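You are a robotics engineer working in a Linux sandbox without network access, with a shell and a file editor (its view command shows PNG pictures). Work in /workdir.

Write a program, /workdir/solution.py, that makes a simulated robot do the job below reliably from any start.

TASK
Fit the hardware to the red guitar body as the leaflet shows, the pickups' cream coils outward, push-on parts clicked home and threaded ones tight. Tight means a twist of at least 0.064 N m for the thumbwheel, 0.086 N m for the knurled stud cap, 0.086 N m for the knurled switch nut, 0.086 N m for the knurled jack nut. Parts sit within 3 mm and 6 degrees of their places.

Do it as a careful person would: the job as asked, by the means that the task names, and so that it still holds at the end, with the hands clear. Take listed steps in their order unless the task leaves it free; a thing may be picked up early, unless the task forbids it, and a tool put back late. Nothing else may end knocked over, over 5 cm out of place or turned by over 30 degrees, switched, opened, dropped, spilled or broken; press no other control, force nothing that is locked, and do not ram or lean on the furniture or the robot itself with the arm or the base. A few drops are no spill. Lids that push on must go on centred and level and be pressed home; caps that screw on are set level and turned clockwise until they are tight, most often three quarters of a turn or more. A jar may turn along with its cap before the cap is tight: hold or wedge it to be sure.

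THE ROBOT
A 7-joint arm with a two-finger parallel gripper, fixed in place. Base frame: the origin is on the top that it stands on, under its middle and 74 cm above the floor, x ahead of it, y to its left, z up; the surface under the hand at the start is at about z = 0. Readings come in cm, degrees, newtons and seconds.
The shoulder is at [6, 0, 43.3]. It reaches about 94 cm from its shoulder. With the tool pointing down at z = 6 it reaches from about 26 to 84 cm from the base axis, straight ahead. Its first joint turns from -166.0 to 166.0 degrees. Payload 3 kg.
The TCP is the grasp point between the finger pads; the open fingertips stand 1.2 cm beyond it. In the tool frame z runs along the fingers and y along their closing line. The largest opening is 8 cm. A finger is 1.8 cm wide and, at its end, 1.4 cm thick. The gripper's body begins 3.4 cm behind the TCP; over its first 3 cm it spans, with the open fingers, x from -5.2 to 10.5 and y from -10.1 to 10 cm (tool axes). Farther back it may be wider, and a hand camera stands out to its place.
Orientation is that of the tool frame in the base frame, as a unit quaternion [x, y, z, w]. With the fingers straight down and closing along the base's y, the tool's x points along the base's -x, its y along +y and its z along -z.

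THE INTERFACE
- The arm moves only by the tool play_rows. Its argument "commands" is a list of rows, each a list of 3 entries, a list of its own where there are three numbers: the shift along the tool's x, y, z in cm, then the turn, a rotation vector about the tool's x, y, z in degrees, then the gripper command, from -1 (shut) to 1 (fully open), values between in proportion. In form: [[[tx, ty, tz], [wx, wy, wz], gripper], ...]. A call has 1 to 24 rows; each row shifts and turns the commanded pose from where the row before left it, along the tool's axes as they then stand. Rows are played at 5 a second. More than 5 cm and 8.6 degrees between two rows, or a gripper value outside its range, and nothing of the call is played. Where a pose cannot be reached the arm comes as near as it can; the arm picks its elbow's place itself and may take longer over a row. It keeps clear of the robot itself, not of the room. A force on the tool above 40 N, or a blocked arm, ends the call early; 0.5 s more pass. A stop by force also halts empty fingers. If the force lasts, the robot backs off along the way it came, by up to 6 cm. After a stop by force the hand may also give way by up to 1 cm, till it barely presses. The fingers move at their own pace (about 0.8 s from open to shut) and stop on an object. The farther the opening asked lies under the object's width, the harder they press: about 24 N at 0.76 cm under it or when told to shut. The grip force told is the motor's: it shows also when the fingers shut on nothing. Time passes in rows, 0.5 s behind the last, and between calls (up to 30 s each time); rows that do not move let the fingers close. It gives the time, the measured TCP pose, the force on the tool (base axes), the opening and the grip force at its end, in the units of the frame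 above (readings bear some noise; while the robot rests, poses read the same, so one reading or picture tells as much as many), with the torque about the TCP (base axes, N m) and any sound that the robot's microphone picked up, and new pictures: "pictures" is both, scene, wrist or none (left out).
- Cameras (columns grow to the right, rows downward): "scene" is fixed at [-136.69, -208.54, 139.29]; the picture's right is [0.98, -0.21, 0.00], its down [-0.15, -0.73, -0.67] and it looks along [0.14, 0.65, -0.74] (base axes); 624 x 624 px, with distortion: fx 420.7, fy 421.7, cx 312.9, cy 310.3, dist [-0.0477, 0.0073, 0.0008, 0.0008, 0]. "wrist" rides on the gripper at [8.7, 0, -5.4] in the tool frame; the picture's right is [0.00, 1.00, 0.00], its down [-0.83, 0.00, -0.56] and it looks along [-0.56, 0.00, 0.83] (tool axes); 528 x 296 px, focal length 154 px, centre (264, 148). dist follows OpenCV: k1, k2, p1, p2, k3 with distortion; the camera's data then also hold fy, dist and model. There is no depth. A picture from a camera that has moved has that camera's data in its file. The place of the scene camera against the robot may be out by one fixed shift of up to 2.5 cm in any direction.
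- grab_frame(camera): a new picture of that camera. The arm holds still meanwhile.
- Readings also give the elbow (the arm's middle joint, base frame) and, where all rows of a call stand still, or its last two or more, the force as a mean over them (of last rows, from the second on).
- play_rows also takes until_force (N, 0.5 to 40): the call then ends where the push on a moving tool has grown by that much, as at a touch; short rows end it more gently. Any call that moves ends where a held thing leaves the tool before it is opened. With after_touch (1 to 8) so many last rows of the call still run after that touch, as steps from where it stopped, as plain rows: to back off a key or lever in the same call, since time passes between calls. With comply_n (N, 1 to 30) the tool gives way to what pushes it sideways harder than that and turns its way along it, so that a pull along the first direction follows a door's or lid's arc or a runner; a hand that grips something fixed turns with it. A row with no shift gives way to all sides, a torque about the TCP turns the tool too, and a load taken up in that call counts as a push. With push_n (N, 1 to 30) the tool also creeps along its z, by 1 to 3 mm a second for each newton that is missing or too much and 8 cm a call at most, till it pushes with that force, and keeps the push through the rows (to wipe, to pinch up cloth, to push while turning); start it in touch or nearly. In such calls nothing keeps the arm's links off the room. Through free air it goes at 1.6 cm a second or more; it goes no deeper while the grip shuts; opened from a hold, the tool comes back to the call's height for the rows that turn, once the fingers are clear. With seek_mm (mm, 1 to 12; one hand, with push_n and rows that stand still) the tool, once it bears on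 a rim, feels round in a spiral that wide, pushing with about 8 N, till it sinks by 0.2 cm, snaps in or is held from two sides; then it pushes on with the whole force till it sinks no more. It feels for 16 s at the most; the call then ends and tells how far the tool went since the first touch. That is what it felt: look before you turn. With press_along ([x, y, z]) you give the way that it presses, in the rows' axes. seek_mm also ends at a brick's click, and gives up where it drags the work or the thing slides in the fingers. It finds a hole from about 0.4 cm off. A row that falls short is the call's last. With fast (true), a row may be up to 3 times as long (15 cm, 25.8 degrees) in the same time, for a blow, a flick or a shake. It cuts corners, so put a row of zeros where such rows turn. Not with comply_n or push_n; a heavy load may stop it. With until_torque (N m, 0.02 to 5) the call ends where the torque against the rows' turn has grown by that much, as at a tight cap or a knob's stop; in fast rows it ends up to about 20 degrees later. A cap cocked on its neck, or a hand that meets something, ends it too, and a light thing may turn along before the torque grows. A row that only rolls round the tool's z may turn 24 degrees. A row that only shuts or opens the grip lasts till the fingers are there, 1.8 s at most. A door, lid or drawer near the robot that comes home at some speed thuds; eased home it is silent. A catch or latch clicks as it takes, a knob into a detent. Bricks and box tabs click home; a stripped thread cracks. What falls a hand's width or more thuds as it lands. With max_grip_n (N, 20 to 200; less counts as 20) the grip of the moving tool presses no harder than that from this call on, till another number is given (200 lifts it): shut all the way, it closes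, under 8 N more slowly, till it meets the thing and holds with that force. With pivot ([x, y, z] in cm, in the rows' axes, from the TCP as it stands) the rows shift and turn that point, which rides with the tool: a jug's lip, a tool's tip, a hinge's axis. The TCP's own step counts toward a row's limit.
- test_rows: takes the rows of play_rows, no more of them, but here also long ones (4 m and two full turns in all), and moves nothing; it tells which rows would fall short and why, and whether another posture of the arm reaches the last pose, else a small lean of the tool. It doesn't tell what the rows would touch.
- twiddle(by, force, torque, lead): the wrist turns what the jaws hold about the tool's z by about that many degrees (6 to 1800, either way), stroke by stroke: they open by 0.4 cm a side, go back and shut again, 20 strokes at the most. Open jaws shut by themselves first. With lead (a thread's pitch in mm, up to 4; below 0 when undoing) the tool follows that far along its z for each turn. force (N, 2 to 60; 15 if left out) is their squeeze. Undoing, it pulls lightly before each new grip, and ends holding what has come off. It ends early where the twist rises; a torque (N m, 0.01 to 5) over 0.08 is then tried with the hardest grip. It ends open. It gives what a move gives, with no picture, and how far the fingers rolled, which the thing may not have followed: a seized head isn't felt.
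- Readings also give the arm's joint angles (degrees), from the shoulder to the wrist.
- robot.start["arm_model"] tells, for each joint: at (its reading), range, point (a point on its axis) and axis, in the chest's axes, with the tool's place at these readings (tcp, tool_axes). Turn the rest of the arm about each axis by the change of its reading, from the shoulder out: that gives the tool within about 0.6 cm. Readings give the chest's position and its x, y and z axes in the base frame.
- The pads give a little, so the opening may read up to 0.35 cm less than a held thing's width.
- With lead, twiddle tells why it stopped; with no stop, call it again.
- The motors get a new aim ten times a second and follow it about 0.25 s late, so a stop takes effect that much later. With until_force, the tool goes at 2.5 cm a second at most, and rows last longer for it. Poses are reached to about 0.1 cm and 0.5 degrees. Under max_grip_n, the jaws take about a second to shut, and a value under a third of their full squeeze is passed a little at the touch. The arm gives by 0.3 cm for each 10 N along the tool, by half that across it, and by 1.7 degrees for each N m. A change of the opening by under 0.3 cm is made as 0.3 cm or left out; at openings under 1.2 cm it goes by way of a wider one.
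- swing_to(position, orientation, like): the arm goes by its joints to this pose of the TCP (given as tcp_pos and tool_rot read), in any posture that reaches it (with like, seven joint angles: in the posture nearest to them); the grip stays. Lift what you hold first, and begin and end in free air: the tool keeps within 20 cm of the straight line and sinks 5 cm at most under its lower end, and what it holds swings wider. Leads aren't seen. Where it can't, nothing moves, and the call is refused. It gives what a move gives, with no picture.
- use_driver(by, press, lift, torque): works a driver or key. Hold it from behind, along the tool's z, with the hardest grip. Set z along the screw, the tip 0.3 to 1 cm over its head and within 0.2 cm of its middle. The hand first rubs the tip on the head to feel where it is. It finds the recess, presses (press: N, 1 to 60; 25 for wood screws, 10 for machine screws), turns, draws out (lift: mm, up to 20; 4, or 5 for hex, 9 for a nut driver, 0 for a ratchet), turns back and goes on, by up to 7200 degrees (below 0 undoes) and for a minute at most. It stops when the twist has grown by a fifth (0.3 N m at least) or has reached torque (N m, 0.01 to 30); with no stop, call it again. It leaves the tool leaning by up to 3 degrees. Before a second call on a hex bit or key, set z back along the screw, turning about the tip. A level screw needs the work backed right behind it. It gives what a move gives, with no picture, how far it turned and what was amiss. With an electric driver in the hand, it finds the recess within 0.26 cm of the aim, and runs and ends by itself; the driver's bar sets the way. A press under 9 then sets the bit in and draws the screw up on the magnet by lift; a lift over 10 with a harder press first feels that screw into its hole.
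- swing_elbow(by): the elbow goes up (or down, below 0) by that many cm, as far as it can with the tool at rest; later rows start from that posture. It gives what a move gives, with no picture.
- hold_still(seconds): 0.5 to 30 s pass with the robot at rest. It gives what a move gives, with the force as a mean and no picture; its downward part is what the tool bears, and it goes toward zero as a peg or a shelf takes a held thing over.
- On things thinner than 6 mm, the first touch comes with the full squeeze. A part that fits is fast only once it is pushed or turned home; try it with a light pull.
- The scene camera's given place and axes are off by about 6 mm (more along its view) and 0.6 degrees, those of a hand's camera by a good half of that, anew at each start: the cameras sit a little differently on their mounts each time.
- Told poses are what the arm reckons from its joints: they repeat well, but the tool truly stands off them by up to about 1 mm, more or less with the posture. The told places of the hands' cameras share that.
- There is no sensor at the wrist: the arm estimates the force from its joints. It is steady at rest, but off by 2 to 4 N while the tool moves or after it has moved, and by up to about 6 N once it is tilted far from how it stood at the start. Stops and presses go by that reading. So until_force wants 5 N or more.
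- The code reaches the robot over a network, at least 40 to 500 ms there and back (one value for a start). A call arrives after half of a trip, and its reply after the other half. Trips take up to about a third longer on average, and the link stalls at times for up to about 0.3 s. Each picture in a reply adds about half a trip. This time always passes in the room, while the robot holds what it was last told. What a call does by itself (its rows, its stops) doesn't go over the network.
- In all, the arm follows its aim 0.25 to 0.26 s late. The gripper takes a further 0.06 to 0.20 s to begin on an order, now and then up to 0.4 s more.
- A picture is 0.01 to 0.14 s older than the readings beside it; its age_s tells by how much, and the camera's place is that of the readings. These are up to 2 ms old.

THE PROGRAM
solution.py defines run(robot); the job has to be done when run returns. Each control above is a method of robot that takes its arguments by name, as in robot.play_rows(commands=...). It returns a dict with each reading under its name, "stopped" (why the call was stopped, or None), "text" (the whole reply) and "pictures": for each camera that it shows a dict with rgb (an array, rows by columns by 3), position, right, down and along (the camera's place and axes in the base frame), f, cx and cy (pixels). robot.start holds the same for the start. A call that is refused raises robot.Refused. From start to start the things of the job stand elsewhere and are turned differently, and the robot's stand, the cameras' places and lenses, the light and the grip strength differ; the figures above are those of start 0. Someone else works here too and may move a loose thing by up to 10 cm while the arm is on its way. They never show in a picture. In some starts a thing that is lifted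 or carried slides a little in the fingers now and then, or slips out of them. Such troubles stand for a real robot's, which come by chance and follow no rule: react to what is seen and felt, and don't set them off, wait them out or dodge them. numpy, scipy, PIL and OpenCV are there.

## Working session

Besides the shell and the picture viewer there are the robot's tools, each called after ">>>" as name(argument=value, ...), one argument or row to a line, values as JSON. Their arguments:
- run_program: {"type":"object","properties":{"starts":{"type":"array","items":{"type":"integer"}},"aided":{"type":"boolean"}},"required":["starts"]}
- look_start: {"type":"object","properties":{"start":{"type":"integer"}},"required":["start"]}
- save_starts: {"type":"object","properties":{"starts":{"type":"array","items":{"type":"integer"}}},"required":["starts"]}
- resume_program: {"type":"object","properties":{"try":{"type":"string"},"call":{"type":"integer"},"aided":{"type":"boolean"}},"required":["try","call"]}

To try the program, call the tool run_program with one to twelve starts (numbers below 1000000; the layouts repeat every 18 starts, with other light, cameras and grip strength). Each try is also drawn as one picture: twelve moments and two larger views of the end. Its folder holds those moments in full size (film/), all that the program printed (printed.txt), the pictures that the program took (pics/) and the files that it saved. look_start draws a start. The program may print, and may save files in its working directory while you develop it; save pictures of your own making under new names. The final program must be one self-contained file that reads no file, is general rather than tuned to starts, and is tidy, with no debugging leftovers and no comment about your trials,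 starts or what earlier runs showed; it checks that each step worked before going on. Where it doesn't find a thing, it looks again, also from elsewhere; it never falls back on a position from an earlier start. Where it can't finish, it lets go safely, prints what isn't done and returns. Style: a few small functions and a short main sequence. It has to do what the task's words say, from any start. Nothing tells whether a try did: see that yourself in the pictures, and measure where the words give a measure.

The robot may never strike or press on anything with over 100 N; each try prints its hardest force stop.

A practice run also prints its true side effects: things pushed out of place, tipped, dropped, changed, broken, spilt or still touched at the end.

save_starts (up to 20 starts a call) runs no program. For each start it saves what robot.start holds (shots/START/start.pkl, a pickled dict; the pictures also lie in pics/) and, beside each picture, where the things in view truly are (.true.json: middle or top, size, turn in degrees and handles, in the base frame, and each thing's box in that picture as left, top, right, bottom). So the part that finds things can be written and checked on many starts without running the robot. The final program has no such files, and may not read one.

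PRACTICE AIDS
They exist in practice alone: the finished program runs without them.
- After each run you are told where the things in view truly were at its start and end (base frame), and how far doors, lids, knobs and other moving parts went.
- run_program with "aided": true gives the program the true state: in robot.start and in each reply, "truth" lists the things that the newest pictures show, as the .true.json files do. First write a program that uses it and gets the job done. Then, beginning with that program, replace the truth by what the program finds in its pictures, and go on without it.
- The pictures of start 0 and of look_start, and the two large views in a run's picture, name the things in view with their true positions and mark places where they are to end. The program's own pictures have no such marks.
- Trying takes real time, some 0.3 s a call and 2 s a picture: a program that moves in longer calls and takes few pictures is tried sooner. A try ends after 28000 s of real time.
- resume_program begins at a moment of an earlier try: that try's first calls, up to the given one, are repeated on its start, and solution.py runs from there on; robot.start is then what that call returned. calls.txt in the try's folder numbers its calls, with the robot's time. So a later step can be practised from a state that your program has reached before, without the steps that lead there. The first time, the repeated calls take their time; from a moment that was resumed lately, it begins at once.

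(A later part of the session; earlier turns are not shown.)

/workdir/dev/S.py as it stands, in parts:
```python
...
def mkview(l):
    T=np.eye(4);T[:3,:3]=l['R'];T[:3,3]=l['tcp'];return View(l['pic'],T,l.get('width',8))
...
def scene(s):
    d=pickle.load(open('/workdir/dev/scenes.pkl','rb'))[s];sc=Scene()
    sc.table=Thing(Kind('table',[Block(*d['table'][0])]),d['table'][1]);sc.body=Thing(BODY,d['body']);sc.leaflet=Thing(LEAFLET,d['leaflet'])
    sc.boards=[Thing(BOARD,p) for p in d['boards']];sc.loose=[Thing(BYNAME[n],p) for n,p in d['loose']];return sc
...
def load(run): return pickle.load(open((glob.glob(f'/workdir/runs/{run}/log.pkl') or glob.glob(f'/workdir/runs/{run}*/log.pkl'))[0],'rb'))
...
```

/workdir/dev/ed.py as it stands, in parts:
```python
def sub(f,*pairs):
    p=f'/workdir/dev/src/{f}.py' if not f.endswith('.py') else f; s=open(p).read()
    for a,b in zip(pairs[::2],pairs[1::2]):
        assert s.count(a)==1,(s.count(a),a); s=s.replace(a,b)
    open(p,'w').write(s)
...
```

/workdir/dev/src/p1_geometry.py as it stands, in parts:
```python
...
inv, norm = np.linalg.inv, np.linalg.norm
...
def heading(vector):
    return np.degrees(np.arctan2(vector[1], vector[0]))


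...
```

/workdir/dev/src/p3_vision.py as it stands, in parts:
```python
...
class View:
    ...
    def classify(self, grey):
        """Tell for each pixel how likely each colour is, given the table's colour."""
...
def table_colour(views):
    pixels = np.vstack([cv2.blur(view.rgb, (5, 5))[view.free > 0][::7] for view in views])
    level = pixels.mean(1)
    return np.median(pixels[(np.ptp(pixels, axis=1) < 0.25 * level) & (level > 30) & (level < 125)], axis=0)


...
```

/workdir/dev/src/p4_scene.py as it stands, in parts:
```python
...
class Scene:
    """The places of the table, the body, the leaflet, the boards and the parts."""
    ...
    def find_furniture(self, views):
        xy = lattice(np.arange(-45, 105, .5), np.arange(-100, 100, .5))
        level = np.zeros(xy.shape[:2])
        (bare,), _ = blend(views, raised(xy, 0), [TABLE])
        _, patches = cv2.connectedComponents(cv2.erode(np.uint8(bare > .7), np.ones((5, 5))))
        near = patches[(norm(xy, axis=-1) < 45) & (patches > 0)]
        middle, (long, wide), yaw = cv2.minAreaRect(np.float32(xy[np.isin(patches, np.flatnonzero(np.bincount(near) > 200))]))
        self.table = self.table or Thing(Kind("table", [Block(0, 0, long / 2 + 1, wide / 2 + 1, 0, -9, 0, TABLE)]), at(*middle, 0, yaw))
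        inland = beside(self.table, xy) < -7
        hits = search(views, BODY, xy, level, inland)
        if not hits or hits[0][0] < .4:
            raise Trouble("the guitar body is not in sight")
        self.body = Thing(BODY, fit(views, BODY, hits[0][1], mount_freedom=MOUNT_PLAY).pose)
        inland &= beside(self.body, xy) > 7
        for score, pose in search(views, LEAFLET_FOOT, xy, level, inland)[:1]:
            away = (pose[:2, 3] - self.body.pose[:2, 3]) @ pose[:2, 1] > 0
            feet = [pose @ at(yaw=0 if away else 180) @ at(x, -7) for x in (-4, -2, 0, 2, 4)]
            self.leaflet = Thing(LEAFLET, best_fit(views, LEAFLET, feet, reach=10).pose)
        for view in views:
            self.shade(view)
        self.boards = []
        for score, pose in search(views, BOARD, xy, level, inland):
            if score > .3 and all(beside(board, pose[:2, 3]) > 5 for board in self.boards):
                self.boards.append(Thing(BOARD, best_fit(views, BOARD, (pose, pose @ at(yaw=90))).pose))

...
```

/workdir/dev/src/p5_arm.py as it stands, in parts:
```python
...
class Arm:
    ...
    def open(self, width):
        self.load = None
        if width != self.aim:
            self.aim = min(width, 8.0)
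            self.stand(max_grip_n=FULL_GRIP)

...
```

```bash
cd /workdir/dev; cat src/p7_job.py src/dev_hooks.py; cat build.py S.py ed.py
```

```text
# ---------------------------------------------------------------- the work

class Fitter:
    """Does the steps of the job, and keeps what it has learnt about the room and the camera."""

    def __init__(self, robot):
        self.arm, self.scene = Arm(robot), Scene()
        self.grey, self.mount, self.surveys, self.empty_views = None, np.zeros(6), 0, []
        self.calibrated = self.body_moved = False
        self.upset = True  # things may not be where the scene has them

    def look(self):
        view = self.arm.view()
        view.mount = self.mount
        if self.grey is not None:
            view.classify(self.grey)
        return view

    def travel(self, goal, joints=None):
        """Bring the hand to a pose: straight if that is near and clear, else over everything by the joints."""
        arm, scene, points = self.arm, self.scene, self.arm.points()
        if joints is None:
            options, strain = postures(goal)
            if not len(options):
                raise Trouble("the arm cannot take that pose")
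            joints = options[strain.argmin()]
        near, line = nearest_posture(goal, arm.joints), between(arm.pose, goal, 1)
        if (near is not None and np.abs(near - joints).max() < 35 and len(line) < 14
                and gap(scene, line, points, steep=3) > min(gap(scene, line[[0, -1]], points, steep=3) - .1, .5)):
            return arm.move(goal, 2)
        leave, posture, arrive = route(scene, arm.pose, arm.joints, goal, joints, points)
        arm.follow(leave)
        arm.swing(posture)
        arm.follow(arrive)

    def look_round(self, poses):
        """Views from those of the poses that the arm can get to."""
        views = []
        for pose in poses:
            try:
                self.travel(pose)
                views.append(self.look())
            except Trouble as trouble:
                print(f"One viewpoint is left out: {trouble}.")
        return views

    def survey(self):
        """Find everything on the table: first from on high, then from closer by. The viewpoints differ each time."""
        scene, shift = self.scene, (0, 17, 8)[self.surveys % 3]
        self.surveys += 1
        self.arm.open(8)
        self.travel(viewpoint(heading(self.arm.pose[:2, 3] - SHOULDER[:2]), 33, 30, -34))
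        views = self.look_round([viewpoint(azimuth - shift, 33, 30, -34) for azimuth in range(90, -110, -39)]
                                + [viewpoint(azimuth + shift, 45, 38, -12) for azimuth in range(-90, 90, 34)])
        if self.grey is None:
            self.grey = table_colour(views)
            for view in views:
                view.classify(self.grey)
        scene.find_furniture(views)
        self.mount = self.mount if self.mount.any() else views[0].mount
        closer = self.look_round(close_viewpoints(scene, shift))
        views += [scene.shade(view) for view in closer + self.empty_views[-4:]]
        scene.find_parts(views, [kind for kind, _ in STEPS[len(scene.steps_done):]])
        dbg("survey", self.mount, len(views), len(scene.loose), report(scene))

    def calibrate(self):
        """Measure how the camera sits on the hand, by rolling the hand over the body."""
        arm, scene = self.arm, self.scene
        way = best(way_to(scene, scene.body.pose @ at(0, y, 13) @ spin @ pointing_down(), 7, rise=.1, sweep=240, plays=(1,))
                   for y in (-4, 0, 4) for spin in spins(45))
        if not way:
            raise Trouble("the hand has no room over the body")
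        self.travel(way.contact, way.joints)
        views = [self.look()]
        for _ in range(3):
            arm.swing(arm.joints + ROLL * 80)
            views.append(self.look())
        result = fit(views, BODY, scene.body.pose, (1, 1, .05, .1, .1, 15), mount_freedom=MOUNT_PLAY)
        dbg("calibrate", result.mount, result.pose[:3, 3], rotation_vector(result.pose), round(result.support, 2), result.spread)
        if result.support < .3:
            raise Trouble("the guitar body is not where it was")
        self.mount, scene.body.pose, self.calibrated = result.mount, flat(result.pose), True

    def move_body(self, goal):
        """Take the body by the web between its cavities, and ease it to a new pose."""
        arm, scene, web = self.arm, self.scene, at(np.mean(CAVITIES), 0, 4.55, 90)
        for _ in range(4 if goal is not None else 0):
            way = best(way_to(scene, scene.body.pose @ web @ spin @ pointing_down(), 7.2, scene.body, 4.5, plays=(.4,))
                       for spin in spins(180))
            if not way:
                raise Trouble("the hand has no room to move the body")
            arm.open(way.opening)
            self.travel(way.hover, way.joints)
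            self.find_body(self.look(), web)
            error = inv(scene.body.pose) @ goal
            yaw = heading(error[:2, 0])
            dbg("body to go", error[:2, 3], yaw)
            if norm(error[:2, 3]) < .4 and abs(yaw) < 2:
                return
            contact = min(scene.body.pose @ web @ spins(180) @ pointing_down(), key=lambda pose: norm(pose - way.contact))
            arm.move(at(z=4.5) @ contact)
            arm.reach(contact)
            arm.pinch(6.25, .3)
            hold, snug = inv(scene.body.pose) @ arm.pose, arm.opening
            arm.drag(between(scene.body.pose, goal, 9, 1.2) @ hold)
            for _ in range(4):
                if arm.opening > snug + .04:  # the body lags behind the fingers; it comes round when rocked to and fro
                    arm.drag(np.array([goal @ at(.9 * np.sin(row * np.pi / 12)) for row in range(25)]) @ hold)
            scene.body.pose = flat(arm.pose @ inv(hold))
            arm.open(8)
            arm.rise(4.5)

    def find_body(self, view, seat):
        if not self.scene.follow_body(view, seat):
            raise Trouble("the guitar body is not where it was")

    def approach(self, kind, seat):
        """Bring the open hand over a part of this kind, making sure by sight of where it lies."""
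        arm, scene = self.arm, self.scene
        things = [thing for thing in scene.loose if thing.kind is kind]
        if not things:
            raise Trouble(f"the {kind.name} is not in sight")
        plan = plan_step(scene, things, seat)
        for _ in range(3):
            arm.open(plan.take.opening)
            self.travel(*vantage(scene, plan.take))
            view = self.look()
            if not scene.find_again(view, plan.thing):
                self.empty_views.append(view)
                break
            plan = plan_step(scene, [plan.thing], seat)
            dbg("plan", kind.name, round(plan.cost, 1), plan.final, plan.take.contact[:3, 3], plan.take.contact[:3, 2], plan.take.opening)
            arm.open(plan.take.opening)
            self.travel(plan.take.hover, plan.take.joints)
            view = self.look()
            dbg("hover like", round(likeness([view], kind, plan.thing.pose), 2), "support", round((r := fit([view], kind, plan.thing.pose)).support, 2), (r.pose - plan.thing.pose)[:2, 3])
            if shows(view, plan.thing):
                return plan
        raise Trouble(f"the {kind.name} is not where it was")

    def take(self, plan):
        arm, scene = self.arm, self.scene
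        arm.settle(plan.take.hover)
        arm.reach(plan.take.contact)
        try:
            arm.pinch(plan.grip.width, .14 if plan.final else .5)
        except Trouble:
            arm.open(plan.take.opening)
            raise
        x, _, z = (inv(arm.pose) @ plan.take.contact)[:3, 3]
        arm.load = Thing(plan.thing.kind, at(x, 0, z) @ inv(plan.grip.pose))
        scene.loose.remove(plan.thing)
        if plan.thing.pose[2, 3] == PEG_TOP:
            scene.pegs.append(plan.thing)
        arm.move(plan.take.hover, .7)

    def put_down(self, way):
        """Set what the hand holds on the table."""
        arm, load = self.arm, self.arm.load
        self.travel(way.hover, way.joints)
        arm.feel(way.contact)
        self.scene.loose.append(Thing(load.kind, flat(arm.pose @ load.pose)))
        arm.open(way.opening)
        arm.move(way.hover, 1)

    def fetch(self, kind, seat):
        """Get a part into the hand, with a grip that suits its seat; one that lies awkwardly is moved first."""
        for _ in range(3):
            plan = self.approach(kind, seat)
            self.take(plan)
            if plan.final:
                return plan.place
            self.put_down(plan.place)
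        raise Trouble(f"the {kind.name} cannot be gripped the right way")

    def aim(self, way, seat):
        """See how the part lies in the fingers and where its seat is; give the pose that puts the one over the other."""
        arm, load, view = self.arm, self.arm.load, self.look()
        result = fit([view], load.kind, arm.pose @ load.pose, HELD, frame=arm.pose)
        dbg("held", (inv(arm.pose) @ result.pose - load.pose)[:3, 3], rotation_vector(inv(arm.pose) @ result.pose @ inv(load.pose)), "support", round(result.support, 2), "spread", result.spread[:6], off(load.kind, result.pose))
        if result.support > .35:
            load.pose = inv(arm.pose) @ result.pose
        view.hide(apply(arm.pose, corners(load)))
        self.find_body(view, seat)
        part, goal = way.contact @ load.pose @ inv(load.kind.upend), self.scene.body.pose @ seat
        keyed = load.kind.period > 15 and load.kind is not TIP
        yaw = wrap(heading(goal[:2, 0]) - heading(part[:2, 0]), load.kind.period) * keyed
        return at(*goal[:2, 3], 0, yaw) @ at(*-part[:2, 3]) @ way.contact

    def place(self, way, seat):
        """Set the part in the hand on its seat, press it down and let go."""
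        arm, kind = self.arm, self.arm.load.kind
        dropped = way.hover[2, 3] - way.contact[2, 3] < HOVER - seat[2, 3] - kind.rest - .05
        self.travel(way.hover, way.joints)
        arm.clicks = 0
        for _ in range(3):
            contact = self.aim(way, seat)
            hover = at(z=way.hover[2, 3] - contact[2, 3]) @ contact
            arm.settle(hover)
            touched = arm.feel(at(z=0 if dropped else -.5) @ contact)
            dbg("touch", kind.name, touched, dropped, (arm.pose - contact)[:3, 3])
            if arm.pose[2, 3] > contact[2, 3] + .28:
                arm.press(9, seek_mm=3)
                dbg("sought", (arm.pose - contact)[:3, 3])
            if -.35 - kind.rest * (kind.click > 0) < arm.pose[2, 3] - contact[2, 3] < .28:
                break
            arm.move(hover, 1)
        else:
            raise Trouble(f"the {kind.name} does not go onto its seat")
        if not dropped and not arm.clicks:
            arm.press(kind.click or 5, 9 if kind.click else 3)
            dbg("pressed", arm.clicks, (arm.pose - contact)[:3, 3])
        arm.open(way.opening)
        arm.move(hover, 1)

    def over_seat(self, way, seat):
        """Bring the empty hand over a seat; give the way's contact, corrected by sight."""
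        self.arm.open(way.opening)
        self.travel(way.hover, way.joints)
        self.find_body(self.look(), seat)
        contact = at(*(self.scene.body.pose @ seat - way.contact)[:2, 3]) @ way.contact
        self.arm.settle(at(z=3) @ contact)
        return contact

    def tighten(self, kind, seat):
        """Spin a threaded part down to near the end, twist it until it bears the torque, and snug it up."""
        arm, scene = self.arm, self.scene
        contacts = scene.body.pose @ seat @ at(z=kind.twist_at) @ spins(15) @ pointing_down()
        for sweep in (270, 180, 120, 60):
            if way := best(way_to(scene, contact, 2 * kind.radius, sweep=sweep, plays=(.85,)) for contact in contacts):
                break
        else:
            raise Trouble(f"the hand has no room to turn the {kind.name}")
        contact = self.over_seat(way, seat)
        arm.reach(contact)
        joints, width, strokes = arm.joints, 2 * kind.radius, int(np.ceil(kind.turns * 360 / sweep))
        for done in range(strokes):
            arm.stroke(at(z=kind.rest * (1 - done / strokes) / 2) @ contact, joints, (kind.turns * 360 - 25) / strokes, width, LIGHT_GRIP)
        for _ in range(kind.turns * 6 + 4):
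            tight = arm.twist(contact, joints, 60, kind.torque * 1.25)
            dbg("twist", tight, arm.text.split("rolled:")[1][:6].strip(), (arm.pose - contact)[:3, 3])
            if tight:
                arm.stroke(contact, joints, 60, width, FIRM_GRIP)
                return arm.rise(3)
        raise Trouble(f"the {kind.name} does not get tight")

    def click_home(self, kind, seat):
        arm, scene = self.arm, self.scene
        height = apply(kind.upend, kind.points)[:, 2].max()
        ways = [(grip.cost, way_to(scene, scene.body.pose @ seat @ spin @ grip.pose, kind.span, plays=(0,)))
                for grip in grips(kind.span, height, pitches=LEANS) for spin in spins(180 if kind.span else 30)]
        way = best(way._replace(cost=way.cost + cost) for cost, way in ways if way)
        if not way:
            raise Trouble(f"the hand has no room to press the {kind.name}")
        arm.open(way.opening)
        self.travel(way.hover, way.joints)
        arm.feel(way.contact)
        dbg("click touch", (arm.pose - way.contact)[:3, 3])
        for force in np.linspace(kind.click, 30, 3):
            if not arm.clicks:
                arm.press(force, 9)
                dbg("click", force, arm.clicks, (arm.pose - way.contact)[:3, 3])
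        sunk = arm.pose[2, 3] < way.contact[2, 3] + .15
        arm.move(way.hover, 1)
        if not arm.clicks and not sunk:
            raise Trouble(f"the {kind.name} does not click home")

    def is_seated(self, kind, seat, slack=0.0):
        """Look whether a part sits on its seat, or at most `slack` over it."""
        scene = self.scene
        way = next(filter(None, (way_to_place(scene, kind, seat, grip) for grip in kind.grips)), None)
        if not way:
            raise Trouble(f"the hand has no room at the seat of the {kind.name}")
        self.arm.open(way.opening)
        self.travel(*vantage(scene, way))
        view = self.look()
        if not scene.follow_body(deepcopy(view), seat):
            return False
        due = scene.body.pose @ seat
        result = best_fit([view], kind, [due @ at(z=z) @ kind.upend for z in {0, slack}], freedom=(.15, .15, .3, 0, 0, 4), frame=due)
        error = inv(due) @ result.pose @ inv(kind.upend)
        dbg("seated", kind.name, error[:3, 3], round(heading(error[:2, 0]), 1), "support", round(result.support, 2), "like", round(likeness([view], kind, result.pose), 2), off(kind, due @ kind.upend))
        return (result.support + likeness([view], kind, result.pose) > .7 and norm(error[:2, 3]) < .3
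                and -.35 < error[2, 3] < slack + .3 and abs(heading(error[:2, 0])) < 5)

    def let_go(self):
        """Get the hand empty and clear of things; what it holds is set down on the table."""
        arm = self.arm
        if arm.load:
            held = Thing(arm.load.kind, arm.pose @ arm.load.pose)
            way = way_to_put_down(self.scene, held, Grip(inv(arm.load.pose), arm.opening, 0), held.kind.grips[0])
            if not way:
                raise Trouble(f"there is no place to put the {held.kind.name} down")
            self.put_down(way)
        elif not arm.aim:
            arm.open(arm.opening + .8)
        arm.move(at(z=np.clip(11 - arm.pose[2, 3], 0, 3)) @ arm.pose, 1)

    def do_step(self, kind, seat):
        """Fit one part, and check it."""
        self.arm.clicks = 0
        if self.upset:
            self.let_go()
        if not (self.upset and self.scene.body and self.is_seated(kind, seat, kind.rest)):
            if self.upset:
                self.survey()
            if not self.calibrated:
                self.calibrate()
            if kind is PICKUP and not self.body_moved:
                self.body_moved = True
                self.move_body(place_for_body(self.scene))
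            self.place(self.fetch(kind, seat), seat)
        if kind.turns:
            self.tighten(kind, seat)
        if kind.click and not self.arm.clicks:
            self.click_home(kind, seat)
        if not self.is_seated(kind, seat):
            dbg("NOT SEATED")
        self.scene.steps_done.append((kind, seat))

    def withdraw(self):
        self.let_go()
        self.arm.open(8)
        if self.scene.body:
            self.travel(self.scene.body.pose @ at(0, -5, 30, 90) @ pointing_down(-30) @ at(-8.7, 0, 5.4))


def run(robot):
    fitter = Fitter(robot)
    done, failures = fitter.scene.steps_done, 0
    dbg_resume(fitter)
    while len(done) < len(STEPS) and failures < 6:
        try:
            dbg_step(fitter, failures)
            fitter.do_step(*STEPS[len(done)])
            fitter.upset, failures = False, 0
        except Trouble as trouble:
            print(f"At the {STEPS[len(done)][0].name}: {trouble}.")
            dbg("TROUBLE", trouble)
            fitter.upset, failures = True, failures + 1
    try:
        fitter.withdraw()
    except Trouble as trouble:
        print(f"The hand stays where it is: {trouble}.")
    left = [kind.name for kind, _ in STEPS[len(done):]]
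    print(f"Not fitted: {', '.join(left)}." if left else "All the hardware is fitted.")
    dbg(fitter.look() and "end")


# ================================================================ development only
import base64, pickle, time, traceback
np.set_printoptions(precision=2, suppress=True, linewidth=250)
_dbg, _D = open('dbg.txt', 'w'), dict(calls=0, pics=[], truth=[], states={}, t0=time.time())
_NAMES = {'thumbwheel': WHEEL, 'tailpiece': TAILPIECE, 'knurled stud cap': CAP, 'saddle bridge': BRIDGE, 'pickup': PICKUP, 'pickup ring': RING,
          'switch disc': DISC, 'knurled switch nut': SWITCH_NUT, 'switch tip': TIP, 'jack plate': JACK_PLATE, 'knurled jack nut': JACK_NUT,
          'control plate': CONTROL_PLATE, 'tone knob': CREAM_KNOB, 'volume knob': BLACK_KNOB, 'guitar body': BODY, 'parts board': BOARD, 'leaflet': LEAFLET}
_KINDS = {k.name: k for k in _NAMES.values()}
def dbg(*a): print(*a, file=_dbg, flush=True)
def off(kind, pose):
    ts = [t for t in _D['truth'] if _NAMES.get(t['name']) is kind]
    if not ts: return ''
    c = apply(pose, (0, 0, kind.height / 2))
    t = min(ts, key=lambda t: norm(np.array(t['centre']) - c))
    return f"| off {(c - t['centre'])[:2]} foot {pose[2, 3] - t['foot_top_z'][0]:.2f} yaw {wrap(heading(pose[:2, 0]) - t['yaw'] - 90 * (kind is TIP), kind.period) * (kind.period > 15):.1f} tilt {t.get('tilt')}"
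def where(kind, pose):
    ts = [t for p in _D['pics'] for t in p['truth'] if _NAMES.get(t['name']) is kind]
    d = min([norm(np.array(t['centre'][:2]) - pose[:2, 3]) for t in ts], default=-1)
    return f"WRONG {d:.1f}" if d > .7 else ''
def report(scene): return f"body {scene.body.pose[:2, 3]} {heading(scene.body.pose[:2, 0]):.1f} boards {[b.pose[:2, 3] for b in scene.boards]}"
def _pack(f):
    sc = f.scene; th = lambda ts: [(t.kind.name, t.pose.tolist()) for t in ts]
    return dict(table=([float(x) for x in sc.table.kind.blocks[0]], sc.table.pose.tolist()), body=sc.body.pose.tolist(), leaflet=sc.leaflet and sc.leaflet.pose.tolist(), boards=th(sc.boards),
                loose=th(sc.loose), pegs=th(sc.pegs), done=len(sc.steps_done), grey=f.grey.tolist(), mount=f.mount.tolist(), aim=float(f.arm.aim), calls=_D['calls'])
def dbg_step(f, failures):
    n = len(f.scene.steps_done); kind, seat = STEPS[n]; _D['fitter'] = f
    if f.scene.body and not failures: _D['states'][n] = _pack(f)
    dbg(f"==== step {n} {kind.name} call {_D['calls']} real {time.time() - _D['t0']:.0f}")
    if n == STOP_AT: raise KeyError('development stop')
    if NEG and n and not failures:
        try: dbg('EMPTY', f.is_seated(kind, seat, kind.rest))
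        except Trouble as t: dbg('EMPTY trouble', t)
def _unpack(sc, d):
    th = lambda ts: [Thing(_KINDS[n], np.array(p)) for n, p in ts]
    sc.table = Thing(Kind('table', [Block(*d['table'][0][:7], TABLE)]), np.array(d['table'][1])); sc.body = Thing(BODY, np.array(d['body'])); sc.leaflet = Thing(LEAFLET, np.array(d['leaflet']))
    sc.boards, sc.loose, sc.pegs, sc.steps_done = th(d['boards']), th(d['loose']), th(d['pegs']), STEPS[:d['done']]
    return sc
def dbg_resume(f):
    _D['fitter'] = f
    if RESUME is None: return False
    d = RESUME; _unpack(f.scene, d); f.grey, f.mount, f.arm.aim, f.surveys = np.array(d['grey'], 'f4'), np.array(d['mount']), d['aim'], 1; _D['calls'] += d['calls'] - 1; f.upset, f.calibrated, f.body_moved = False, True, d['done'] > 6
    return True
class _Proxy:
    SKIP = ('clock', 'tcp_pos', 'tool_rot', 'force', 'moment', 'width', 'grasp_force', 'joint', 'elbow', 'chest', 'truth', 'mean', 'stopped')
    def __init__(s, robot): s._r = robot; s.Refused = robot.Refused; s.start = robot.start; s._last = None
    def __getattr__(s, name):
        def call(**k):
            try: r = getattr(s._r, name)(**k)
            except s.Refused as e: dbg('  . REFUSED', name, {a: b for a, b in k.items() if a != 'commands'}, e); raise
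            _D['calls'] += 1
            if name == 'grab_frame':
                l, f = s._last, _D.get('fitter'); _D['truth'] = r.get('truth') or []; load = f and f.arm.load
                _D['pics'].append(dict(pic=r['pictures']['wrist'], tcp=np.array(l['tcp_pos']), R=Rotation.from_quat(l['tool_rot']).as_matrix(), q=l['joint angles'], width=l['width'], truth=_D['truth'], call=_D['calls'],
                                       by=[x.name for x in traceback.extract_stack()[-6:-3]], step=f and len(f.scene.steps_done), load=load and (load.kind.name, load.pose.copy()), body=f and f.scene.body and f.scene.body.pose.copy(), mount=f and f.mount.copy()))
                dbg(f"  . pic {len(_D['pics']) - 1}")
            else:
                s._last = r
                ex = ' / '.join(x for x in r['text'].split('\n') if not x.startswith(s.SKIP))[:200]
                if name != 'hold_still' or ex or r['stopped']:
                    dbg(f"  . {_D['calls']} t{r['clock']} {name}", len(k.get('commands', ())) or '', {a: round(b, 3) for a, b in k.items() if a not in ('commands', 'position', 'orientation', 'like', 'press_along')} or '', np.array(r['tcp_pos']), 'F', r['force'], 'w', r['width'], 'g', r['grasp_force'], 'q', np.int32(r['joint angles']), (r['stopped'] or '')[:110], ex)
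            return r
        return call
_run = run
def run(robot):
    try: _run(_Proxy(robot))
    except KeyError as e: dbg(repr(e))
    except Exception: dbg(traceback.format_exc()); print(traceback.format_exc()[-600:])
    finally:
        pickle.dump(_D['pics'], open('log.pkl', 'wb')); pickle.dump(_D['states'], open('states.pkl', 'wb')); dbg('real', round(time.time() - _D['t0']), 'cpu', round(time.process_time()))
"""build.py [final] [stop=N] [resume=RUN:STEP] [extra=FILE]"""
import sys,glob,re,pickle
opt=dict((a.split('=')+[1])[:2] for a in sys.argv[1:])
s=''.join(open(f).read() for f in sorted(glob.glob('/workdir/dev/src/p[0-9]*.py')))
if 'final' in opt:
    s=re.sub(r'^( *)if not dbg_resume\(fitter\):\n((?:\1    .*\n)+)',lambda m:re.sub(r'^    ','',m[2],flags=re.M),s,flags=re.M)
    s=re.sub(r'^ *dbg\w*\(.*\n','',s,flags=re.M)
    assert 'dbg' not in s
else:
    state=None
    if 'resume' in opt:
        run,step=opt['resume'].split(':');d=glob.glob(f'/workdir/runs/{run}*')[0];state=pickle.load(open(d+'/states.pkl','rb'))[int(step)];print('resume',d.split('/')[-1],'call',state['calls'])
    s+=f"\n\nSTOP_AT, NEG, RESUME = {opt.get('stop',99)}, {'neg' in opt}, {state!r}\n"
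    if 'extra' in opt: s+=open(opt['extra']).read()
    s+=open('/workdir/dev/src/dev_hooks.py').read()
compile(s,'solution','exec');open('/workdir/solution.py','w').write(s);print(s.count('\n'),'lines')
from util import *
import time
for f in sorted(glob.glob('/workdir/dev/src/p[0-9]*.py')): exec(compile(open(f).read(),f,'exec'))
def dbg(*a): pass
def off(*a): return ''
where=off
TRUTH=json.load(open('/workdir/dev/truth.json'))
NAMES={'thumbwheel':WHEEL,'tailpiece':TAILPIECE,'knurled stud cap':CAP,'saddle bridge':BRIDGE,'pickup':PICKUP,'pickup ring':RING,'switch disc':DISC,'knurled switch nut':SWITCH_NUT,'switch tip':TIP,'jack plate':JACK_PLATE,'knurled jack nut':JACK_NUT,'control plate':CONTROL_PLATE,'tone knob':CREAM_KNOB,'volume knob':BLACK_KNOB,'guitar body':BODY,'parts board':BOARD,'leaflet':LEAFLET}
def tpose(t):
    k=NAMES[t['name']]
    if k is TIP: return at(*t['centre'][:2],round(t['centre'][2]-.5,1),t['yaw']+90)
    if k is LEAFLET: return at(*t['centre'][:2],0,t['yaw'])@at(0,-9.65)
    return at(*t['centre'][:2],t['foot_top_z'][0],t['yaw'])
def mkview(l):
    T=np.eye(4);T[:3,:3]=l['R'];T[:3,3]=l['tcp'];return View(l['pic'],T,l.get('width',8))
def err(k,a,b):
    d=inv(b)@a;return np.r_[a[:2,3]-b[:2,3],0 if k.period==15 else wrap(heading(d[:2,0]),k.period)]
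BYNAME={k.name:k for k in NAMES.values()}
def scene(s):
    d=pickle.load(open('/workdir/dev/scenes.pkl','rb'))[s];sc=Scene()
    sc.table=Thing(Kind('table',[Block(*d['table'][0])]),d['table'][1]);sc.body=Thing(BODY,d['body']);sc.leaflet=Thing(LEAFLET,d['leaflet'])
    sc.boards=[Thing(BOARD,p) for p in d['boards']];sc.loose=[Thing(BYNAME[n],p) for n,p in d['loose']];return sc
def crop(l,P,half=30,z=4):
    v=mkview(l);v.mount=l['mount'] if l.get('mount') is not None else np.zeros(6);u=v.pixels(np.array(P,float))
    M=np.float32([[z,0,half*z-u[0]*z],[0,z,half*z-u[1]*z]]);return cv2.warpAffine(l['pic']['rgb'],M,(2*half*z,2*half*z),flags=cv2.INTER_CUBIC)
def runs(pat): return sorted(os.path.basename(d) for d in glob.glob(f'/workdir/runs/{pat}*'))
def load(run): return pickle.load(open((glob.glob(f'/workdir/runs/{run}/log.pkl') or glob.glob(f'/workdir/runs/{run}*/log.pkl'))[0],'rb'))
def states(run): return pickle.load(open(f'/workdir/runs/{run}/states.pkl','rb'))
def sub(f,*pairs):
    p=f'/workdir/dev/src/{f}.py' if not f.endswith('.py') else f; s=open(p).read()
    for a,b in zip(pairs[::2],pairs[1::2]):
        assert s.count(a)==1,(s.count(a),a); s=s.replace(a,b)
    open(p,'w').write(s)
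def cut(f,a,b,new):
    p=f'/workdir/dev/src/{f}.py'; s=open(p).read(); i=s.index(a); j=s.index(b,i) if b else len(s)
    open(p,'w').write(s[:i]+new+s[j:])
```

```bash
cd /workdir/dev; cat t8.py mksurveys.py t12.py util.py
```

```text
# re-run the first survey of logged runs offline
from S import *
import sys
for r in runs(sys.argv[1]):
    L=load(r);n=[i for i,l in enumerate(L) if 'calibrate' in l['by']][0];V=[mkview(l) for l in L[:n]];s=int(r.split('start')[1])%18
    g=table_colour(V[:12]);sc=Scene();t0=time.time()
    for v in V: v.classify(g)
    sc.find_furniture(V[:12])
    for v in V[12:]: v.mount=V[0].mount;sc.shade(v)
    sc.find_parts(V,[k for k,_ in STEPS]);T=scene(s)
    print(r,n,round(time.time()-t0),len(sc.loose),len(sc.boards),(sc.leaflet.pose-T.leaflet.pose)[:2,3],[(t.kind.name,t.pose[:2,3].round()) for t in sc.loose if min(norm(t.pose[:2,3]-u.pose[:2,3]) for u in T.loose if u.kind is t.kind)>.8],flush=True)
# collects every logged survey: views + truth (nearest in time) -> surveys.pkl
from S import *
import sys
out={}
for r in sum([runs(p) for p in sys.argv[1:]],[]):
    L=load(r);i=0;st=states(r);grey=np.array(list(st.values())[0]['grey'],'f4') if st else None
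    while i<len(L):
        if 'survey' in L[i]['by']:
            j=i
            while j<len(L) and 'survey' in L[j]['by']: j+=1
            tr={}
            for l in L[i:j]:
                for t in l['truth']: tr[t['name'],round(t['centre'][0]),round(t['centre'][1])]=t
            out[r,i]=dict(pics=L[i:j],truth=list(tr.values()),step=L[i]['step'],grey=grey,mount=L[i]['mount']);i=j
        else: i+=1
pickle.dump(out,open('surveys.pkl','wb'));print(len(out),[(k[0][9:],k[1],v['step'],len(v['pics'])) for k,v in out.items()])
from S import *
from scipy.optimize import least_squares
from scipy.special import expit
def shape_fit(view, hull, pose, mode):
    middle = view.pixels(apply(pose, hull).mean(0)).round()
    xy = lattice(*[np.arange(-14, 15)] * 2).reshape(-1, 2)
    xy = xy[sample(view.free, (xy + middle)[None])[0] > .5]
    rgb = sample(view.rgb, (xy + middle)[None])[0]
    seen = {0:rgb[:,:1], 1:np.minimum(rgb[:,:1], np.percentile(rgb[:,0],92)), 2: rgb, 3: np.log(rgb[:,:1]+8)*100,4:(np.log(rgb[:,:1]+8)*1.5-.5*np.log(rgb[:,2:]+8))*100}[mode]
    ramps = np.c_[np.ones(len(xy)), xy / 10]
    def misfit(s):
        p = view.pixels(apply(pose @ at(s[0], s[1], 0, s[2] * 50), hull)) - middle
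        rim = p[cv2.convexHull(np.float32(p), returnPoints=False).ravel()]
        outward = unit(np.roll(rim, -1, 0) - rim + 1e-9)[:, ::-1] * (1, -1)
        d=((xy[:, None] - rim) * outward).sum(-1).max(1)
        cover = expit((s[3] - d) / .35)[:, None]
        basis = np.c_[ramps * cover, ramps * (1 - cover)]
        w=np.exp(-(d/3)**2)[:,None]*0+1
        return (w*(seen - basis @ np.linalg.lstsq(basis*w, seen*w, rcond=None)[0])).ravel()
    r = least_squares(misfit, np.zeros(4), loss='soft_l1', f_scale=8, diff_step=None, max_nfev=25)
    return r.cost, pose @ at(r.x[0], r.x[1], 0, r.x[2] * 50), r.x[3]
data=[]
for r in runs('035_'):
    L=load(r); grey=np.array(list(states(r).values())[0]['grey'],'f4')
    for i,l in enumerate(L):
        if l['step']==12 and l['by'][-1]=='approach':
            t=[t for t in l['truth'] if t['name']=='switch tip']
            if not t: continue
            t=t[0];v=mkview(l);v.mount=l['mount'];v.classify(grey)
            p=at(*t['centre'][:2],max(0,round(t['centre'][2]-.5,1)),0)
            b=max([fit([v],TIP,p@at(yaw=y)) for y in range(0,360,45)],key=lambda x:x.support)
            data.append((r[9:],i,v,b.pose,t))
if __name__=='__main__':
  for r,i,v,p,t in data:
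    s=''
    for mode in (0,1,3,4):
        a,b=[shape_fit(v,TIP.hull,p@at(yaw=y),mode) for y in (0,180)]
        w=min(a,b,key=lambda x:x[0])
        s+=f" | {b[0]/a[0]:.2f} yaw {wrap(heading(w[1][:2,0])):.0f} b{w[2]:.1f}"
    print(r,i,t['yaw'],s)
import os; os.environ["OPENBLAS_NUM_THREADS"]="1"
import pickle,numpy as np,cv2,glob,json
from scipy.spatial.transform import Rotation as Rot
from scipy.optimize import least_squares
np.set_printoptions(precision=2, suppress=True, linewidth=200)
def survey(s): return pickle.load(open(glob.glob(f'/workdir/runs/00[67]_start{s}/log.pkl')[0],'rb'))
def load(run): return pickle.load(open(glob.glob(f'/workdir/runs/{run}*/log.pkl')[0],'rb'))
class Cam:
    def __init__(s,pic,e=np.zeros(6)):
        A=np.c_[pic['right'],pic['down'],pic['along']]
        U,_,V=np.linalg.svd(A);A=U@V
        s.c=pic['position']+A@e[:3]; s.A=A@Rot.from_rotvec(np.radians(e[3:6])).as_matrix()
        s.f=pic['f']*(1+(e[6] if len(e)>6 else 0)); s.o=np.array([pic['cx'],pic['cy']])-.5; s.rgb=pic['rgb']
    def px(s,P):
        Q=(np.asarray(P)-s.c)@s.A
        return Q[...,:2]/Q[...,2:]*s.f+s.o
    def ray(s,uv):
        uv=np.asarray(uv,float)
        d=np.concatenate([(uv-s.o)/s.f,np.ones(uv.shape[:-1]+(1,))],-1)@s.A.T
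        return d/np.linalg.norm(d,axis=-1,keepdims=True)
    def at(s,uv,z):
        d=s.ray(uv); return s.c+d*((z-s.c[2])/d[...,2:])
    def ortho(s,c,yaw,hx,hy,z,res):
        u,v=np.meshgrid(np.arange(-hx,hx,res),-np.arange(-hy,hy,res))
        cs,sn=np.cos(np.radians(yaw)),np.sin(np.radians(yaw))
        P=np.stack([c[0]+cs*u-sn*v,c[1]+sn*u+cs*v,0*u+z],-1)
        m=s.px(P).astype('f4'); m[(P-s.c)@s.A[:,2]<.1]=-10
        return cv2.remap(s.rgb,m[...,0],m[...,1],cv2.INTER_CUBIC)
def tri(cams,uvs):
    M=np.zeros((3,3));b=np.zeros(3)
    for c,uv in zip(cams,uvs):
        d=c.ray(uv);Q=np.eye(3)-np.outer(d,d);M+=Q;b+=Q@c.c
    return np.linalg.solve(M,b)
def save(name,im): cv2.imwrite('/workdir/pics/'+name+'.png',np.ascontiguousarray(im[:,:,::-1]))
def grid(ims,n):
    ims=list(ims)
    while len(ims)%n: ims.append(np.zeros_like(ims[0]))
    return np.vstack([np.hstack(ims[i:i+n]) for i in range(0,len(ims),n)])
def siftcal(L,nf=6):
    sift=cv2.SIFT_create(contrastThreshold=.02)
    F=[]
    for l in L:
        g=cv2.cvtColor(l['pic']['rgb'],cv2.COLOR_RGB2GRAY);m=np.full(g.shape,255,'u1');m[185:,70:460]=0;m[255:]=0
        k,d=sift.detectAndCompute(g,m);F.append((np.array([x.pt for x in k])-.25,d))
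    M=[]
    for i in range(len(L)):
        for j in range(i):
            if F[i][1] is None or F[j][1] is None or len(F[j][1])<2: continue
            mm=[(a.queryIdx,a.trainIdx) for a,b in cv2.BFMatcher().knnMatch(F[i][1],F[j][1],2) if a.distance<.75*b.distance]
            if len(mm)>2 and np.linalg.norm(L[i]['pic']['position']-L[j]['pic']['position'])>3:
                mm=np.array(mm);M.append((i,j,F[i][0][mm[:,0]],F[j][0][mm[:,1]]))
    def res(e):
        C=[Cam(l['pic'],e) for l in L];out=[]
        for i,j,a,b in M:
            r1,r2=C[i].ray(a),C[j].ray(b);t=C[j].c-C[i].c
            n1=np.cross(t,r1);n2=np.cross(t,r2)
            out.append((n1*r2).sum(1)/np.sqrt((n1**2).sum(1)+(n2**2).sum(1))*154)
        return np.concatenate(out)
    e=np.zeros(nf)
    for sc in (2,2,1,1,.5,.5,.3,.3,.3,.3):
        f=res(e);J=np.stack([(res(e+1e-4*d)-f)/1e-4 for d in np.eye(nf)],1);w=1/(1+(f/sc)**2)**2
        e=e-np.linalg.solve(J.T@(J*w[:,None])+.5*np.eye(nf),J.T@(w*f)+.5*e)
    g=abs(f)<1
    return e,g.sum(),f[g].std()
```

```bash
cd /workdir/dev; cat > t17.py <<'EOF'
# furniture on all logged surveys
from S import *
import sys
SV=pickle.load(open('surveys.pkl','rb'))
part=int(sys.argv[1])
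for n,((r,i),d) in enumerate(SV.items()):
    if n%2!=part or len(d['pics'])<12: continue
    s=int(r.split('start')[1])%18;T=scene(s)
    V=[mkview(l) for l in d['pics'][:12]]
    g=table_colour(V);sc=Scene();t0=time.time()
    for v in V: v.classify(g)
    try: sc.find_furniture(V)
    except Trouble as t: print(r,i,t);continue
    e=inv(T.leaflet.pose)@sc.leaflet.pose
    print(r,i,d['step'],round(time.time()-t0),'boards',len(sc.boards),len(T.boards),'leaf',e[:2,3],round(heading(e[:2,0]),1),flush=True)
EOF
(timeout 550 python t17.py 0 > /tmp/a0.txt &  timeout 550 python t17.py 1 > /tmp/a1.txt; wait); cat /tmp/a0.txt /tmp/a1.txt | sort
```

```text
028_start0 0 0 3 boards 2 2 leaf [ 0.14 -0.03] 0.0
028_start0 102 12 3 boards 3 2 leaf [-6.15  0.05] -0.1
028_start0 136 12 3 boards 2 2 leaf [-2.66 -0.02] 0.0
028_start0 58 7 3 boards 2 2 leaf [-6.71  0.02] 0.0
028_start14 0 0 3 boards 2 2 leaf [-0.09  0.12] -0.3
028_start16 0 0 3 boards 2 2 leaf [ 1.96 -0.05] 0.0
028_start3 0 0 3 boards 2 2 leaf [-0.74  0.23] -0.5
028_start7 0 0 3 boards 2 2 leaf [0.04 0.15] -0.3
028_start7 48 4 3 boards 2 2 leaf [0.02 0.1 ] -0.3
028_start9 0 0 3 boards 2 2 leaf [-0.06 -0.02] 0.1
028_start9 50 4 3 boards 2 2 leaf [-0.09 -0.07] 0.6
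035_start1 0 0 3 boards 2 2 leaf [-0.06 -0.04] 0.0
035_start1 173 19 3 boards 2 2 leaf [-0.06 -0.1 ] 0.0
035_start1 192 19 3 boards 2 2 leaf [-0.13 -0.03] 0.6
035_start1 210 19 3 boards 2 2 leaf [-0.01  0.  ] 0.4
035_start1 228 19 3 boards 2 2 leaf [-0.04 -0.05] -0.1
035_start1 248 19 3 boards 3 2 leaf [6.98 0.08] 0.5
035_start1 65 6 3 boards 2 2 leaf [-0.06 -0.08] 0.9
035_start1 90 7 3 boards 2 2 leaf [-0.01 -0.04] 0.1
035_start10 0 0 3 boards 2 2 leaf [-0.   0.1] -0.5
035_start10 126 18 3 boards 2 2 leaf [0.06 0.09] -0.6
035_start10 147 18 3 boards 2 2 leaf [0.04 0.01] -0.1
035_start10 166 18 3 boards 2 2 leaf [-0.    0.08] -0.6
035_start10 186 18 3 boards 2 2 leaf [-0.07  0.03] 0.1
035_start10 205 18 3 boards 2 2 leaf [0.02 0.08] -0.5
035_start11 0 0 3 boards 2 2 leaf [-0.03  0.05] 0.5
035_start11 128 15 3 boards 2 2 leaf [0.01 0.53] 0.6
035_start11 154 16 3 boards 2 2 leaf [0.16 0.49] 0.4
035_start11 59 6 3 boards 2 2 leaf [ 0.02 -0.03] 0.3
035_start12 0 0 3 boards 2 2 leaf [ 0.01 -0.05] -0.1
035_start12 107 7 3 boards 2 2 leaf [-0.01 -0.08] 0.0
035_start12 133 8 3 boards 2 2 leaf [1.74 0.07] 0.3
035_start12 157 9 3 boards 2 2 leaf [-0.52  0.04] 0.3
035_start12 176 9 3 boards 2 2 leaf [-0.04 -0.12] 0.1
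035_start12 253 19 3 boards 2 2 leaf [1.86 0.08] 0.4
035_start12 274 19 3 boards 2 2 leaf [0.15 0.03] 0.3
035_start12 292 19 3 boards 2 2 leaf [-0.03 -0.05] -0.1
035_start12 311 19 3 boards 3 2 leaf [6.47 0.1 ] 0.3
035_start12 329 19 3 boards 2 2 leaf [0.12 0.03] 0.3
035_start12 42 3 3 boards 2 2 leaf [1.46 0.06] 0.4
035_start12 79 6 3 boards 2 2 leaf [ 0.07 -0.01] -0.0
035_start13 0 0 3 boards 2 2 leaf [-2.72 -0.25] -0.3
035_start13 125 7 3 boards 2 2 leaf [-1.61 -0.02] 0.1
035_start13 199 17 3 boards 2 2 leaf [-2.62 -0.25] 0.2
035_start13 54 5 3 boards 2 2 leaf [ 1.42 -0.07] 0.5
035_start13 79 6 3 boards 2 2 leaf [-2.63 -0.24] 0.2
035_start13 99 6 3 boards 2 2 leaf [-2.64 -0.15] -0.2
035_start15 0 0 3 boards 2 2 leaf [-0.02  0.06] 0.1
035_start15 172 19 3 boards 2 2 leaf [-0.    0.03] 0.0
035_start15 55 5 3 boards 2 2 leaf [ 0.1  -0.04] -0.0
035_start15 87 7 3 boards 2 2 leaf [ 0.06 -0.05] -0.2
035_start17 0 0 3 boards 2 2 leaf [-0.02  0.03] 0.1
035_start2 0 0 3 boards 2 2 leaf [-0.04 -0.02] -0.0
035_start2 116 16 3 boards 2 2 leaf [ 0.03 -0.07] -0.1
035_start4 0 0 3 boards 2 2 leaf [0.01 0.07] 0.3
035_start5 0 0 3 boards 3 2 leaf [6.63 0.23] -0.3
035_start5 69 7 3 boards 2 2 leaf [0.02 0.1 ] -0.1
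035_start6 0 0 3 boards 2 2 leaf [ 0.02 -0.05] 0.4
035_start6 104 4 3 boards 2 2 leaf [ 0.12 -0.01] 0.4
035_start6 122 4 3 boards 2 2 leaf [ 0.   -0.05] 0.7
035_start6 46 4 3 boards 2 2 leaf [-0.07 -0.06] 0.5
035_start6 65 4 3 boards 2 2 leaf [ 0.04 -0.06] 0.7
035_start6 85 4 3 boards 2 2 leaf [ 0.06 -0.03] 0.4
035_start8 0 0 3 boards 2 2 leaf [0.2  0.09] -0.1
035_start8 58 6 3 boards 2 2 leaf [0.04 0.06] 0.4
```

```bash
cd /workdir/dev; cat > e.py <<'EOF'
from ed import *
sub('p4_scene','for x in (-4, -2, 0, 2, 4)]','for x in range(-12, 13, 2)]')
EOF
python e.py; (timeout 550 python t17.py 0 > /tmp/a0.txt &  timeout 550 python t17.py 1 > /tmp/a1.txt; wait); cat /tmp/a0.txt /tmp/a1.txt | sort | awk '{gsub(/[\[\]]/," "); if ($9>0.6||$9<-0.6||$6!=$7) print}'
```

```text
028_start0 102 12 4 boards 3 2 leaf  -6.15  0.05  -0.1
028_start0 136 12 4 boards 2 2 leaf  -2.66 -0.02  0.0
028_start0 58 7 4 boards 2 2 leaf  -6.71  0.02  0.0
028_start16 0 0 4 boards 2 2 leaf   1.96 -0.05  0.0
028_start3 0 0 4 boards 3 2 leaf  6.4  0.19  -0.6
028_start9 50 4 4 boards 3 2 leaf  -8.24  0.1   0.4
035_start1 192 19 4 boards 2 2 leaf  -3.31  0.    0.4
035_start1 248 19 4 boards 3 2 leaf  -7.02 -0.04  0.6
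035_start1 90 7 4 boards 3 2 leaf  -10.4   -0.06  0.5
035_start11 59 6 4 boards 3 2 leaf  -10.97  -0.03  -0.0
035_start12 133 8 4 boards 2 2 leaf  -1.74  0.05  0.4
035_start12 253 19 4 boards 2 2 leaf  1.86 0.08  0.4
035_start12 292 19 4 boards 3 2 leaf  -6.17  0.01  0.4
035_start12 311 19 4 boards 3 2 leaf  6.47 0.1   0.3
035_start12 42 3 4 boards 3 2 leaf  10.54  0.12  0.2
035_start13 0 0 3 boards 2 2 leaf  -2.72 -0.25  -0.3
035_start13 125 7 3 boards 2 2 leaf  -2.73 -0.25  0.4
035_start13 199 17 3 boards 2 2 leaf  -2.62 -0.25  0.2
035_start13 54 5 3 boards 2 2 leaf  -2.71 -0.24  0.3
035_start13 79 6 3 boards 2 2 leaf  -2.63 -0.24  0.2
035_start13 99 6 3 boards 2 2 leaf  -2.64 -0.15  -0.2
035_start5 0 0 4 boards 3 2 leaf  6.63 0.23  -0.3
```

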